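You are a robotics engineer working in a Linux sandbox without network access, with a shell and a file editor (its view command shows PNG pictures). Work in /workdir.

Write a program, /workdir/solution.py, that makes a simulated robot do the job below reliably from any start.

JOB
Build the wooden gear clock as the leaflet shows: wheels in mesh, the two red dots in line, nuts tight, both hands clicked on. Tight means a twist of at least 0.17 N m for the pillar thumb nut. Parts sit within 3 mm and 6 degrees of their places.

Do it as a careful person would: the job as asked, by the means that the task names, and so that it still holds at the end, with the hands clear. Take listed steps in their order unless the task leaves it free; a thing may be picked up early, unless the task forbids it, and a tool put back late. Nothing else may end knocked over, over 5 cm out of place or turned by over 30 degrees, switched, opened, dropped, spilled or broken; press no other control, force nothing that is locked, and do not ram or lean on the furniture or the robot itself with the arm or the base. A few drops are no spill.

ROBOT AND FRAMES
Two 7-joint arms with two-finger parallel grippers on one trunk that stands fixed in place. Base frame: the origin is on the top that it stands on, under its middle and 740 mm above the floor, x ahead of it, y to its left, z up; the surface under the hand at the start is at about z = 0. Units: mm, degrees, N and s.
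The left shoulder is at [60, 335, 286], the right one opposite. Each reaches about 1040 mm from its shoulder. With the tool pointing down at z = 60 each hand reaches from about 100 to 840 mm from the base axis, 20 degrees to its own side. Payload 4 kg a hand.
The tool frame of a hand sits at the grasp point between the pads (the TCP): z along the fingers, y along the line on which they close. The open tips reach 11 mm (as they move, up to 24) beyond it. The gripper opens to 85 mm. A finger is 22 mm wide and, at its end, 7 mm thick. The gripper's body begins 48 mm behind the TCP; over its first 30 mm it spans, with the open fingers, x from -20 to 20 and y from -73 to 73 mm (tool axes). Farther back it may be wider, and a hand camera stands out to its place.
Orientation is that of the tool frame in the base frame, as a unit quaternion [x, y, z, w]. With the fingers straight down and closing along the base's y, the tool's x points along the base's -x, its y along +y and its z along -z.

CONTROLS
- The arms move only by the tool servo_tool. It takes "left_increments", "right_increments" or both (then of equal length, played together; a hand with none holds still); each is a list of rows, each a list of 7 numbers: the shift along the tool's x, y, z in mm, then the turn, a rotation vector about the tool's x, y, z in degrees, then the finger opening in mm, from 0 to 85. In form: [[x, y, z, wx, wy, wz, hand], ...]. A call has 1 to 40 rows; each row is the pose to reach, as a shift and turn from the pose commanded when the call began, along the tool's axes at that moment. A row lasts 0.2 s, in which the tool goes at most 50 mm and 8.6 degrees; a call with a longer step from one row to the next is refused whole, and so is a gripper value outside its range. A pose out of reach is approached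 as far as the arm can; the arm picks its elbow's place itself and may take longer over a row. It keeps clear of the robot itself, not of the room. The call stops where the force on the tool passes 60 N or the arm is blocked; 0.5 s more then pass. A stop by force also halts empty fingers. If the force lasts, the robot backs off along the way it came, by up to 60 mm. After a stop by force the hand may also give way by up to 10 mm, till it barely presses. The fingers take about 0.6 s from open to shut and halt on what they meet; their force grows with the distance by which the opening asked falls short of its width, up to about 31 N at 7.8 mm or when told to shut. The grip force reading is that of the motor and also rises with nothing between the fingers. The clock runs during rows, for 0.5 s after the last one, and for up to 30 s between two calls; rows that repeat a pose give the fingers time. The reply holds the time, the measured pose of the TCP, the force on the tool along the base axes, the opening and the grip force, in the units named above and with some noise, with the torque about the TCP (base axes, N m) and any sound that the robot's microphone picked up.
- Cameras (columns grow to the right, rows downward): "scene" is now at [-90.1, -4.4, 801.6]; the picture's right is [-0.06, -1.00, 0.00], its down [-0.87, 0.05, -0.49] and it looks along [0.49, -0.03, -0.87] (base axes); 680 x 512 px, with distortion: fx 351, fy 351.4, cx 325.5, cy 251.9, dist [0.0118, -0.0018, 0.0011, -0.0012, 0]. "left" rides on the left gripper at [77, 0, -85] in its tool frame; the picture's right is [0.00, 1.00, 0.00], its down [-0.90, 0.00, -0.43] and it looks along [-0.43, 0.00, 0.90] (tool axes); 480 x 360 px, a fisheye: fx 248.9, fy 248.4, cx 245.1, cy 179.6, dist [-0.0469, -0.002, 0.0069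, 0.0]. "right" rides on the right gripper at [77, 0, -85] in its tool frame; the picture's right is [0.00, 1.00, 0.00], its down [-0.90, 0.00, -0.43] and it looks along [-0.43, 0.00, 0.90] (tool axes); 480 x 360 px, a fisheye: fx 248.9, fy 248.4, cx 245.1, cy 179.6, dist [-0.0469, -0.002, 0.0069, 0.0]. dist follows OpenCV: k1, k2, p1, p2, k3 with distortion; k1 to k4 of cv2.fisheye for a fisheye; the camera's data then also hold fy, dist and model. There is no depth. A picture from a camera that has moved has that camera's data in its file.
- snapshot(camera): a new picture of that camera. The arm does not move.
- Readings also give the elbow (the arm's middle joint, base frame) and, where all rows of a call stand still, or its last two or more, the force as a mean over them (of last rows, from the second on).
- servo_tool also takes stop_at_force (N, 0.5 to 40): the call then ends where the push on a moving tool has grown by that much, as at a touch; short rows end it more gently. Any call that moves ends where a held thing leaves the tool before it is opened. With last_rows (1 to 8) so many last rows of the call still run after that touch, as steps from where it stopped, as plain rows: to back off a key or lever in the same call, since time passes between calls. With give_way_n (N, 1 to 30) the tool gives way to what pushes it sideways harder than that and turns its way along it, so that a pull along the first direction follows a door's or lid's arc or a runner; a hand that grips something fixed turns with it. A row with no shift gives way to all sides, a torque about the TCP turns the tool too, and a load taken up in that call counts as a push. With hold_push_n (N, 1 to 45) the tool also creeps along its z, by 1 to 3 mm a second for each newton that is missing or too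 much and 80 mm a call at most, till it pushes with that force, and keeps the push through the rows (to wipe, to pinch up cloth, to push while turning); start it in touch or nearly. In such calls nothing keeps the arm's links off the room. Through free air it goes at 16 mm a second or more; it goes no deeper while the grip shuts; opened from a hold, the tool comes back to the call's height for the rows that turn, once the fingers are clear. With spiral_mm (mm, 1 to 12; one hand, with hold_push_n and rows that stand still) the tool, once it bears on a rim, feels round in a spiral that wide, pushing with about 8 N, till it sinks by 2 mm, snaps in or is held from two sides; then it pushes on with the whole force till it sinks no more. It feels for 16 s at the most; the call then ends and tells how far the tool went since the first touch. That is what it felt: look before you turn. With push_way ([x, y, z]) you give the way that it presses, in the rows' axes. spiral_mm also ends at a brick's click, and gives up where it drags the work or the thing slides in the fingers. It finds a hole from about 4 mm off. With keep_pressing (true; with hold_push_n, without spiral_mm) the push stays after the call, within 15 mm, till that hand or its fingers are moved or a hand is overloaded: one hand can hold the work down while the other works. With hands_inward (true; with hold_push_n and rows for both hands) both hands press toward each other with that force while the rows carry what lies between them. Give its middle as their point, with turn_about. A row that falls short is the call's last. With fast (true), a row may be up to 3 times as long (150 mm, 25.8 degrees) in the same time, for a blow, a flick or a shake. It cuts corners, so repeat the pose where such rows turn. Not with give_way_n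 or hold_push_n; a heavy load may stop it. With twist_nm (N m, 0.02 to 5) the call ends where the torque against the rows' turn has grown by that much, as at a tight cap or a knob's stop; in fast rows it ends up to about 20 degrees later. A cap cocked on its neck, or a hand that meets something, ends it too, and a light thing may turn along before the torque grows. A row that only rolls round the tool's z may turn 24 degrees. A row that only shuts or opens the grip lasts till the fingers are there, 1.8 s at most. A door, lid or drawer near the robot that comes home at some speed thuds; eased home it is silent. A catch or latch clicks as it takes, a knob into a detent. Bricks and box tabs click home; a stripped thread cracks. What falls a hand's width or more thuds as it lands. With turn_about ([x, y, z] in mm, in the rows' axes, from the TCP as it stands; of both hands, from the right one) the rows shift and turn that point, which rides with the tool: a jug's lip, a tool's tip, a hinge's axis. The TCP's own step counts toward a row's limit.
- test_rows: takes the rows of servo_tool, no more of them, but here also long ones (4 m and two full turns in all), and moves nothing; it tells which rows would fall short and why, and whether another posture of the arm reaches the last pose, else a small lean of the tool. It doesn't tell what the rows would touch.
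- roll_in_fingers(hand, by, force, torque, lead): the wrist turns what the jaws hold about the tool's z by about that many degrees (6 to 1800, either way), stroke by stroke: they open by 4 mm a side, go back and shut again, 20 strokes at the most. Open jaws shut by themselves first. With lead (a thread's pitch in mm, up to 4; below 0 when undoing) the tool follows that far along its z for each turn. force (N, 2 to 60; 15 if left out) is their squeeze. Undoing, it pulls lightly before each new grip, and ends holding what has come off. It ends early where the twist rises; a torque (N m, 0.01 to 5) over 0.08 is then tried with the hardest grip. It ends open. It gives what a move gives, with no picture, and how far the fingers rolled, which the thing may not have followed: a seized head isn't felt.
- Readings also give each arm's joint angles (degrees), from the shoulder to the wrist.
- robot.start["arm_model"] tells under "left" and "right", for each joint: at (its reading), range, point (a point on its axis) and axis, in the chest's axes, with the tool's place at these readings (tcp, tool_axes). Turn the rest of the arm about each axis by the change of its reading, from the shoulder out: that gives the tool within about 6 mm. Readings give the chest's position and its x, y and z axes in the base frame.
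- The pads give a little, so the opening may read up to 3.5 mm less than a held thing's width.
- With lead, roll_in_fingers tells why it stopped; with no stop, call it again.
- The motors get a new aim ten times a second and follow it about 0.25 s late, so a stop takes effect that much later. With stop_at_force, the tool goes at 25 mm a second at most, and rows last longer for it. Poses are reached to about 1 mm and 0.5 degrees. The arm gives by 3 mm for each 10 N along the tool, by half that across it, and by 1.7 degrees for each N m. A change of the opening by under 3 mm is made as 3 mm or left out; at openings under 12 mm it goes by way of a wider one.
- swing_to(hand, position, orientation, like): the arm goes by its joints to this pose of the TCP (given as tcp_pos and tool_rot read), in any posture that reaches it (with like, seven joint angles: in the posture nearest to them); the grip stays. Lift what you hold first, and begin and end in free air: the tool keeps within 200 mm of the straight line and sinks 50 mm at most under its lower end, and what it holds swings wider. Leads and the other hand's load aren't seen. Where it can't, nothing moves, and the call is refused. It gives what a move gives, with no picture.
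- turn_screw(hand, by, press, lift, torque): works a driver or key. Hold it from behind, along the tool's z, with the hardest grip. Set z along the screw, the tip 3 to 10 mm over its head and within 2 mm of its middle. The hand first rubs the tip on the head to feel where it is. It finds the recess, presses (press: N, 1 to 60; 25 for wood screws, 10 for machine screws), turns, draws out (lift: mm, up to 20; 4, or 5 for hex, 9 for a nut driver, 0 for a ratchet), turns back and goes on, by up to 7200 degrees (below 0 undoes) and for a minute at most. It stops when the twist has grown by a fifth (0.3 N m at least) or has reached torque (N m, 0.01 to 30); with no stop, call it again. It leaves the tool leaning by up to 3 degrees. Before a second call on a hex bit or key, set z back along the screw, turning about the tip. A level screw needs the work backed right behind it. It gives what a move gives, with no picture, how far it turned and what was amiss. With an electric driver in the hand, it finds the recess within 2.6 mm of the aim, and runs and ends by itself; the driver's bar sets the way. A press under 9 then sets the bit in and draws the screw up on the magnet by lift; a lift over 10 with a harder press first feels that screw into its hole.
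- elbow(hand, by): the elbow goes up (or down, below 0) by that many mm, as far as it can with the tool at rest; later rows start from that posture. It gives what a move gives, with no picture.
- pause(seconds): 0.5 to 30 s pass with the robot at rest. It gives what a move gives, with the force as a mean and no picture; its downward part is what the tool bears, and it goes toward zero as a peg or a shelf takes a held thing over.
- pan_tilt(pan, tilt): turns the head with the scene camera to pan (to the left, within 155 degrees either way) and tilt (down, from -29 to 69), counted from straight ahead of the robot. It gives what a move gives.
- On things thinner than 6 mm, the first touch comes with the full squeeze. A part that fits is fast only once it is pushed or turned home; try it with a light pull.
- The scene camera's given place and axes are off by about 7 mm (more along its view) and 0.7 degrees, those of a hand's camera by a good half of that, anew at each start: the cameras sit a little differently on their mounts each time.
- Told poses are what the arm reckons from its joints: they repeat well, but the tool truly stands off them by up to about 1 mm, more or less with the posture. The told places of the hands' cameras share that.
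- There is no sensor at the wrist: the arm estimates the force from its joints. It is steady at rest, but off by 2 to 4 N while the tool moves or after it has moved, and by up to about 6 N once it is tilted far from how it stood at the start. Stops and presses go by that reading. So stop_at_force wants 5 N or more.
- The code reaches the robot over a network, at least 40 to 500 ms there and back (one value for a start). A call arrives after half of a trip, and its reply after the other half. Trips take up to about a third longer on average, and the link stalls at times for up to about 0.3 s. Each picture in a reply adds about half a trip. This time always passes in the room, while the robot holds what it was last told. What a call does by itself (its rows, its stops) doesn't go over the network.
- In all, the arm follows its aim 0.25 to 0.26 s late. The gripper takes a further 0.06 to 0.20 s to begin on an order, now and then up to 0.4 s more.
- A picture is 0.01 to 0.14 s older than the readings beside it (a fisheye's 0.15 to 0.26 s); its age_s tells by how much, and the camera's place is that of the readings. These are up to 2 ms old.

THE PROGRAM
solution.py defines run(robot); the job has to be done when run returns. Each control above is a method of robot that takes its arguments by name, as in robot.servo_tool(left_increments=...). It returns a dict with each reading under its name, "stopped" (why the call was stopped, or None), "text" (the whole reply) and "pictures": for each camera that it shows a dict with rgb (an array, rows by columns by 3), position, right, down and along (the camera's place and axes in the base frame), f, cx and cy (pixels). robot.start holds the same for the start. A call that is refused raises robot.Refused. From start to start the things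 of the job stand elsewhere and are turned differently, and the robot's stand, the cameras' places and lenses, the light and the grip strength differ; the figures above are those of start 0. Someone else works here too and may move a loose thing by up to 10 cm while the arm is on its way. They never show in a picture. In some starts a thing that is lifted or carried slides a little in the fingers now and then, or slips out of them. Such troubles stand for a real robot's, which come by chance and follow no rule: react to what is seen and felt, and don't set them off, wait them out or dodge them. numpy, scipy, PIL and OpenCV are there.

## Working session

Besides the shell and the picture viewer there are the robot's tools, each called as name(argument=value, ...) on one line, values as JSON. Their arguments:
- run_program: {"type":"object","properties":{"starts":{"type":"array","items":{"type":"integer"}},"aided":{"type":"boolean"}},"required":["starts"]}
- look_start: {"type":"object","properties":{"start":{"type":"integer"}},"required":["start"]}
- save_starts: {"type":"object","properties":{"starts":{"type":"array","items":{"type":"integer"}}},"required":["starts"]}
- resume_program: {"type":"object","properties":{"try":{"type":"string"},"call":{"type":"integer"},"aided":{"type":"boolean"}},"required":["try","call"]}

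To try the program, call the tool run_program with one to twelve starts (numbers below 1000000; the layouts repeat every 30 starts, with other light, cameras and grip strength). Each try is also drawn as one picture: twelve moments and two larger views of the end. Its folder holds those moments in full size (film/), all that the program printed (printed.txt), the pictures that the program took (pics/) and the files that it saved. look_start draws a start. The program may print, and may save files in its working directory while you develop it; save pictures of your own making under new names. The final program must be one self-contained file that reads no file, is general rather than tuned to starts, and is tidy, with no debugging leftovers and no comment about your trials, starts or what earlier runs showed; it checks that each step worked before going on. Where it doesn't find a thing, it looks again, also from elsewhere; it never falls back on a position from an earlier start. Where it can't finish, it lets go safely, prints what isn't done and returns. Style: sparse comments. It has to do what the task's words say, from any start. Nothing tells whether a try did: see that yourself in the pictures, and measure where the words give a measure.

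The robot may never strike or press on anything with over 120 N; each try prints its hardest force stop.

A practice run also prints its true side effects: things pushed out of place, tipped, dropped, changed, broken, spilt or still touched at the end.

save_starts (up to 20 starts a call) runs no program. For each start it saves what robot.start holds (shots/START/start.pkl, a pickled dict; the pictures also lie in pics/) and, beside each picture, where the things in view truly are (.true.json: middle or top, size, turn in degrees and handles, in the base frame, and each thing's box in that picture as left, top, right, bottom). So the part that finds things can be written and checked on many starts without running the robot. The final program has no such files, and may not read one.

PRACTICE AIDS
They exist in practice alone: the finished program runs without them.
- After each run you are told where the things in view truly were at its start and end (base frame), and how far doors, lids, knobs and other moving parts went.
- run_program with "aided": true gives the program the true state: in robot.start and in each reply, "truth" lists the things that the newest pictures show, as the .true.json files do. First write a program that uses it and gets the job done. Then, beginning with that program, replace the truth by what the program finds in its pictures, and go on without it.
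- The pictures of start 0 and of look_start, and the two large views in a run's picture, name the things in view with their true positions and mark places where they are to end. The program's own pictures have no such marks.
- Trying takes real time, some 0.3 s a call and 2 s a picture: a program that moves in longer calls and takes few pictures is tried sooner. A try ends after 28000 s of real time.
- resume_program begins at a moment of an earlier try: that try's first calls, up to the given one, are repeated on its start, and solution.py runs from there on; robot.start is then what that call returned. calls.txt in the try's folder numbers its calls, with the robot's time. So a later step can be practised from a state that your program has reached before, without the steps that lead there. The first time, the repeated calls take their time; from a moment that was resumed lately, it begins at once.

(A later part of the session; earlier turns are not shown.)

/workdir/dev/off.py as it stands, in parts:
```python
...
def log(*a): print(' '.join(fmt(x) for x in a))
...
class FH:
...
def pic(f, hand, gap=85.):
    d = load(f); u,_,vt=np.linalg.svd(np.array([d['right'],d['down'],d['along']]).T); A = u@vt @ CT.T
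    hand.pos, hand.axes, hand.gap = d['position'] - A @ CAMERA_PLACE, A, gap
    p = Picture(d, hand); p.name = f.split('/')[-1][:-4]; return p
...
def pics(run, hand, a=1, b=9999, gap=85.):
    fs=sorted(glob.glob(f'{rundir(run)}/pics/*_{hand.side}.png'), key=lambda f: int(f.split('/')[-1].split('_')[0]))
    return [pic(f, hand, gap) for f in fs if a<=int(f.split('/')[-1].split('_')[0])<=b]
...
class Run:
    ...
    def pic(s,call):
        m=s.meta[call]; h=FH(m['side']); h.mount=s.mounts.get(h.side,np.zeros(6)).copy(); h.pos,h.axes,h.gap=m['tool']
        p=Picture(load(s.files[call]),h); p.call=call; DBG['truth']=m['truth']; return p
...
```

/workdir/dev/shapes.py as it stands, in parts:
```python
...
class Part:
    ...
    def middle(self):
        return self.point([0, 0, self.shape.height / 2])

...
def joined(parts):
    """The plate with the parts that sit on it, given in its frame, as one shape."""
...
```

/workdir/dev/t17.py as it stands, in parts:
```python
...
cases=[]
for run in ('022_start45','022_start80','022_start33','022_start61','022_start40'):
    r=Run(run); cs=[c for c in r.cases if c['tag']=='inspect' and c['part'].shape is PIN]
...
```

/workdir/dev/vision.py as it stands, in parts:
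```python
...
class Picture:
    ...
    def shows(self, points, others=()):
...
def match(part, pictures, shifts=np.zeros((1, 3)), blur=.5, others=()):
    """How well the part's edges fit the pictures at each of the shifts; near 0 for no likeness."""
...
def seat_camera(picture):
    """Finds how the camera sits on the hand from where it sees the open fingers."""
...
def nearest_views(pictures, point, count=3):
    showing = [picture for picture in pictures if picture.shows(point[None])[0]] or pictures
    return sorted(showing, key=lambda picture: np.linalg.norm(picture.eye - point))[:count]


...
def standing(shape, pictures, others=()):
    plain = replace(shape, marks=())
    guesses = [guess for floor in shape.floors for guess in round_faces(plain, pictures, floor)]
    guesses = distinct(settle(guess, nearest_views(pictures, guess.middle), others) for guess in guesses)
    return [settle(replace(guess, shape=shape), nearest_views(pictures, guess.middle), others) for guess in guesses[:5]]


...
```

```bash
cd /workdir; head -12 runs/022_start53/log.txt | cut -c1-200; grep -h 'plate?' runs/0{17,18,22}*/log.txt 2>/dev/null| cut -c1-130 | head -30
```

```text
2 4s    swing right [30.8 21.0 60.0 92.7 -18.5 77.1 -148.2] [462.2 -413.0 295.1]
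24 35s plate? [[[328.5 -297.8 -9.75] 72.8 0.82] [[233.9 -11.1 0.22] -2.09 0.66]]
40 60s calibrated left [-3.22 4.92 -0.63 0.30 0.24 -0.02] [328.5 -295.0 -9.83] 73.1 2.23 [0.29 0.29 0.27 0.29 0.79 0.00] ERR[94.5 -285.4 -9.90] T0 S75.1
60 80s plate? [[[233.8 -10.8 -0.03] -2.06 0.66] [[327.7 -297.3 -9.26] -175.3 0.67]]
76 107s calibrated left [-2.43 4.55 -0.07 0.01 -0.03 0.21] [327.9 -294.0 -10.4] -174.9 2.33 [0.28 0.31 0.29 0.26 0.79 0.00] ERR[93.7 -284.4 -10.5] T0 S-172.9
80 114s    swing left [-150.0 -16.2 -95.2 114.3 -17.9 65.1 152.4] [299.8 507.0 245.2]
98 136s plate? [[[328.0 -297.5 -9.59] -41.1 0.86] [[233.5 -11.0 0.04] -2.02 0.65]]
114 163s calibrated left [-2.11 4.85 -0.27 0.26 -0.10 0.32] [328.2 -295.0 -10.2] -42.7 2.40 [0.28 0.28 0.30 0.28 0.82 0.00] ERR[94.2 -285.4 -10.2] T0 S-40.7
24 20s plate? [[[304.5 41.0 0.05] -3.83 0.78] [[407.6 -232.4 -16.3] -108.9 0.39]]
62 63s plate? [[[304.0 41.3 0.17] -3.57 0.78] [[408.1 -217.4 -0.43] 13.8 0.27]]
24 32s plate? [[[269.5 -45.5 -0.44] -5.84 0.75] [[287.2 191.4 -3.52] -6.74 0.11]]
62 74s plate? [[[268.7 -47.0 -0.10] -5.91 0.77] [[343.5 -323.2 -2.30] 129.8 0.26]]
24 27s plate? [[[319.0 -16.2 0.15] -4.99 0.78] [[401.2 -282.8 -4.35] 179.9 0.63]]
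62 77s plate? [[[319.6 -16.3 -0.02] -4.96 0.72] [[410.5 -273.7 -5.47] 136.8 0.26]]
24 24s plate? [[[303.5 -15.1 0.04] 1.44 0.74] [[399.9 -281.9 -3.12] -177.8 0.53]]
62 73s plate? [[[303.1 -14.8 0.41] 1.52 0.80] [[408.2 -268.7 -2.00] 138.1 0.27]]
25 42s plate? [[[315.5 -58.9 0.24] 88.7 0.70] [[332.2 181.4 -2.17] -43.1 0.11]]
63 103s plate? [[[316.1 -57.9 0.37] 88.6 0.77] [[410.0 -321.6 -3.84] 137.5 0.26]]
24 23s plate? [[[332.9 -9.25 -0.18] -0.08 0.69] [[401.2 -282.6 -5.80] -177.9 0.52]]
62 66s plate? [[[333.8 -9.14 0.20] -0.05 0.74] [[408.5 -268.5 -3.82] -4.28 0.28]]
24 29s plate? [[[333.8 42.8 0.07] 4.57 0.74] [[394.4 -239.8 -12.2] -112.5 0.49]]
62 90s plate? [[[334.7 44.2 0.26] 4.34 0.72] [[397.5 -224.9 -2.35] 134.1 0.27]]
24 25s plate? [[[305.3 41.0 0.47] -3.69 0.77] [[409.9 -231.3 -20.2] 143.9 0.37]]
62 77s plate? [[[304.1 41.3 -0.02] -3.65 0.78] [[408.5 -218.6 -2.14] 138.0 0.28]]
24 24s plate? [[[303.6 -15.1 0.09] 1.56 0.74] [[399.7 -281.5 -2.27] -178.6 0.45]]
62 71s plate? [[[303.4 -15.6 0.15] 1.50 0.80] [[408.7 -269.7 -3.04] 137.7 0.23]]
508 797s plate? [[[310.8 -6.13 16.6] 119.0 0.18] [[293.0 -23.3 -1.28] 120.6 0.11]]
521 823s plate? [[[316.2 -4.40 -0.42] -4.42 0.74] [[298.2 -30.6 -0.68] 171.3 0.07]]
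24 23s plate? [[[332.7 -9.41 0.07] -0.08 0.68] [[401.1 -282.2 -6.20] -178.0 0.49]]
62 65s plate? [[[333.6 -9.39 0.35] 0.07 0.74] [[408.3 -268.2 -3.96] -4.84 0.26]]
24 23s plate? [[[261.2 84.1 -0.12] 5.74 0.76] [[351.2 -178.6 -13.0] -114.3 0.23]]
62 67s plate? [[[259.6 85.3 0.04] 5.77 0.74] [[359.0 -177.7 -8.51] 131.0 0.24]]
24 35s plate? [[[328.5 -297.8 -9.75] 72.8 0.82] [[233.9 -11.1 0.22] -2.09 0.66]]
60 80s plate? [[[233.8 -10.8 -0.03] -2.06 0.66] [[327.7 -297.3 -9.26] -175.3 0.67]]
98 136s plate? [[[328.0 -297.5 -9.59] -41.1 0.86] [[233.5 -11.0 0.04] -2.02 0.65]]
24 25s plate? [[[319.2 -16.0 0.25] -5.09 0.82] [[402.2 -282.8 -4.92] -175.5 0.46]]
62 76s plate? [[[318.5 -16.5 -1.43] -4.74 0.75] [[410.6 -274.1 -3.84] 137.0 0.23]]
24 28s plate? [[[334.1 42.9 -0.27] 4.56 0.69] [[395.1 -237.7 -19.1] 150.1 0.45]]
```

```bash
cd /workdir/dev; cat > t18.py <<'E'
from off import *
for run in ('022_start53','022_start33','022_start61','022_start40','022_start45'):
  try: r=Run(run)
  except Exception as e:
    h=FH('left'); ps=pics(run,h,1,5); print(seat_camera(ps[1])); r=None
  if r: ps=[r.pic(k) for k in sorted(r.meta)[:5]]
  for p in standing(joined([]),ps)[:3]:
    views=nearest_views(ps,p.middle)
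    log(run,p.pos,p.score,[bool(v.shows(p.middle[None])[0]) for v in ps],'inner',match(replace(p,shape=replace(p.shape,rims=p.shape.rims[1:])),views)[0])
E
python3 t18.py
```

```text
Traceback (most recent call last):
  File "/workdir/dev/t18.py", line 3, in <module>
    try: r=Run(run)
           ~~~^^^^^
  File "/workdir/dev/off.py", line 25, in __init__
    s.dir=rundir(run); s.name=os.path.basename(s.dir); s.meta,s.cases=pickle.load(open(s.dir+'/cases.pkl','rb'))
                                                                                  ~~~~^^^^^^^^^^^^^^^^^^^^^^^^^
FileNotFoundError: [Errno 2] No such file or directory: '/workdir/runs/022_start53/cases.pkl'

During handling of the above exception, another exception occurred:

Traceback (most recent call last):
  File "/workdir/dev/t18.py", line 5, in <module>
    h=FH('left'); ps=pics(run,h,1,5); print(seat_camera(ps[1])); r=None
                                                        ~~^^^
IndexError: list index out of range
```

```bash
cd /workdir/dev; ls ../runs/022_start53/pics | head -8; sed -i "s/ps=pics(run,h,1,5);/ps=pics(run,h,1,999)[:5];/" t18.py; python3 t18.py
```

```text
000_left.json
000_left.png
000_right.json
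000_right.png
000_scene.json
000_scene.png
009_left.json
009_left.png
0.8777506689587761
022_start53 [327.1 -300.2 -9.62] 0.78 [False False False False False] inner 0.00
022_start53 [232.4 -13.5 -0.55] 0.66 [False False False True True] inner 0.65
022_start53 [290.7 237.3 -1.02] 0.11 [False True True True True] inner 0.01
022_start33 [305.4 -16.0 -0.26] 0.74 [False False False True True] inner 0.66
022_start33 [402.4 -282.7 -2.54] 0.43 [False False False False False] inner -0.08
022_start33 [344.5 226.8 -0.99] 0.10 [False True True True True] inner 0.01
022_start61 [321.8 -14.3 -0.46] 0.82 [False False False True True] inner 0.69
022_start61 [405.0 -280.7 -4.88] 0.41 [False False False False False] inner 0.00
022_start61 [352.7 256.2 -0.45] 0.11 [False True True True True] inner 0.03
022_start40 [331.2 -11.4 -0.39] 0.69 [False False False True True] inner 0.63
022_start40 [398.8 -283.3 -3.43] 0.52 [False False False False False] inner 0.00
022_start40 [333.9 243.3 0.90] 0.11 [False True True True True] inner 0.01
022_start45 [259.1 86.0 0.59] 0.77 [False False True True True] inner 0.66
022_start45 [346.9 -177.0 -10.5] 0.22 [False False False False True] inner 0.04
022_start45 [291.1 338.3 -0.73] 0.11 [False True True True True] inner 0.02
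```

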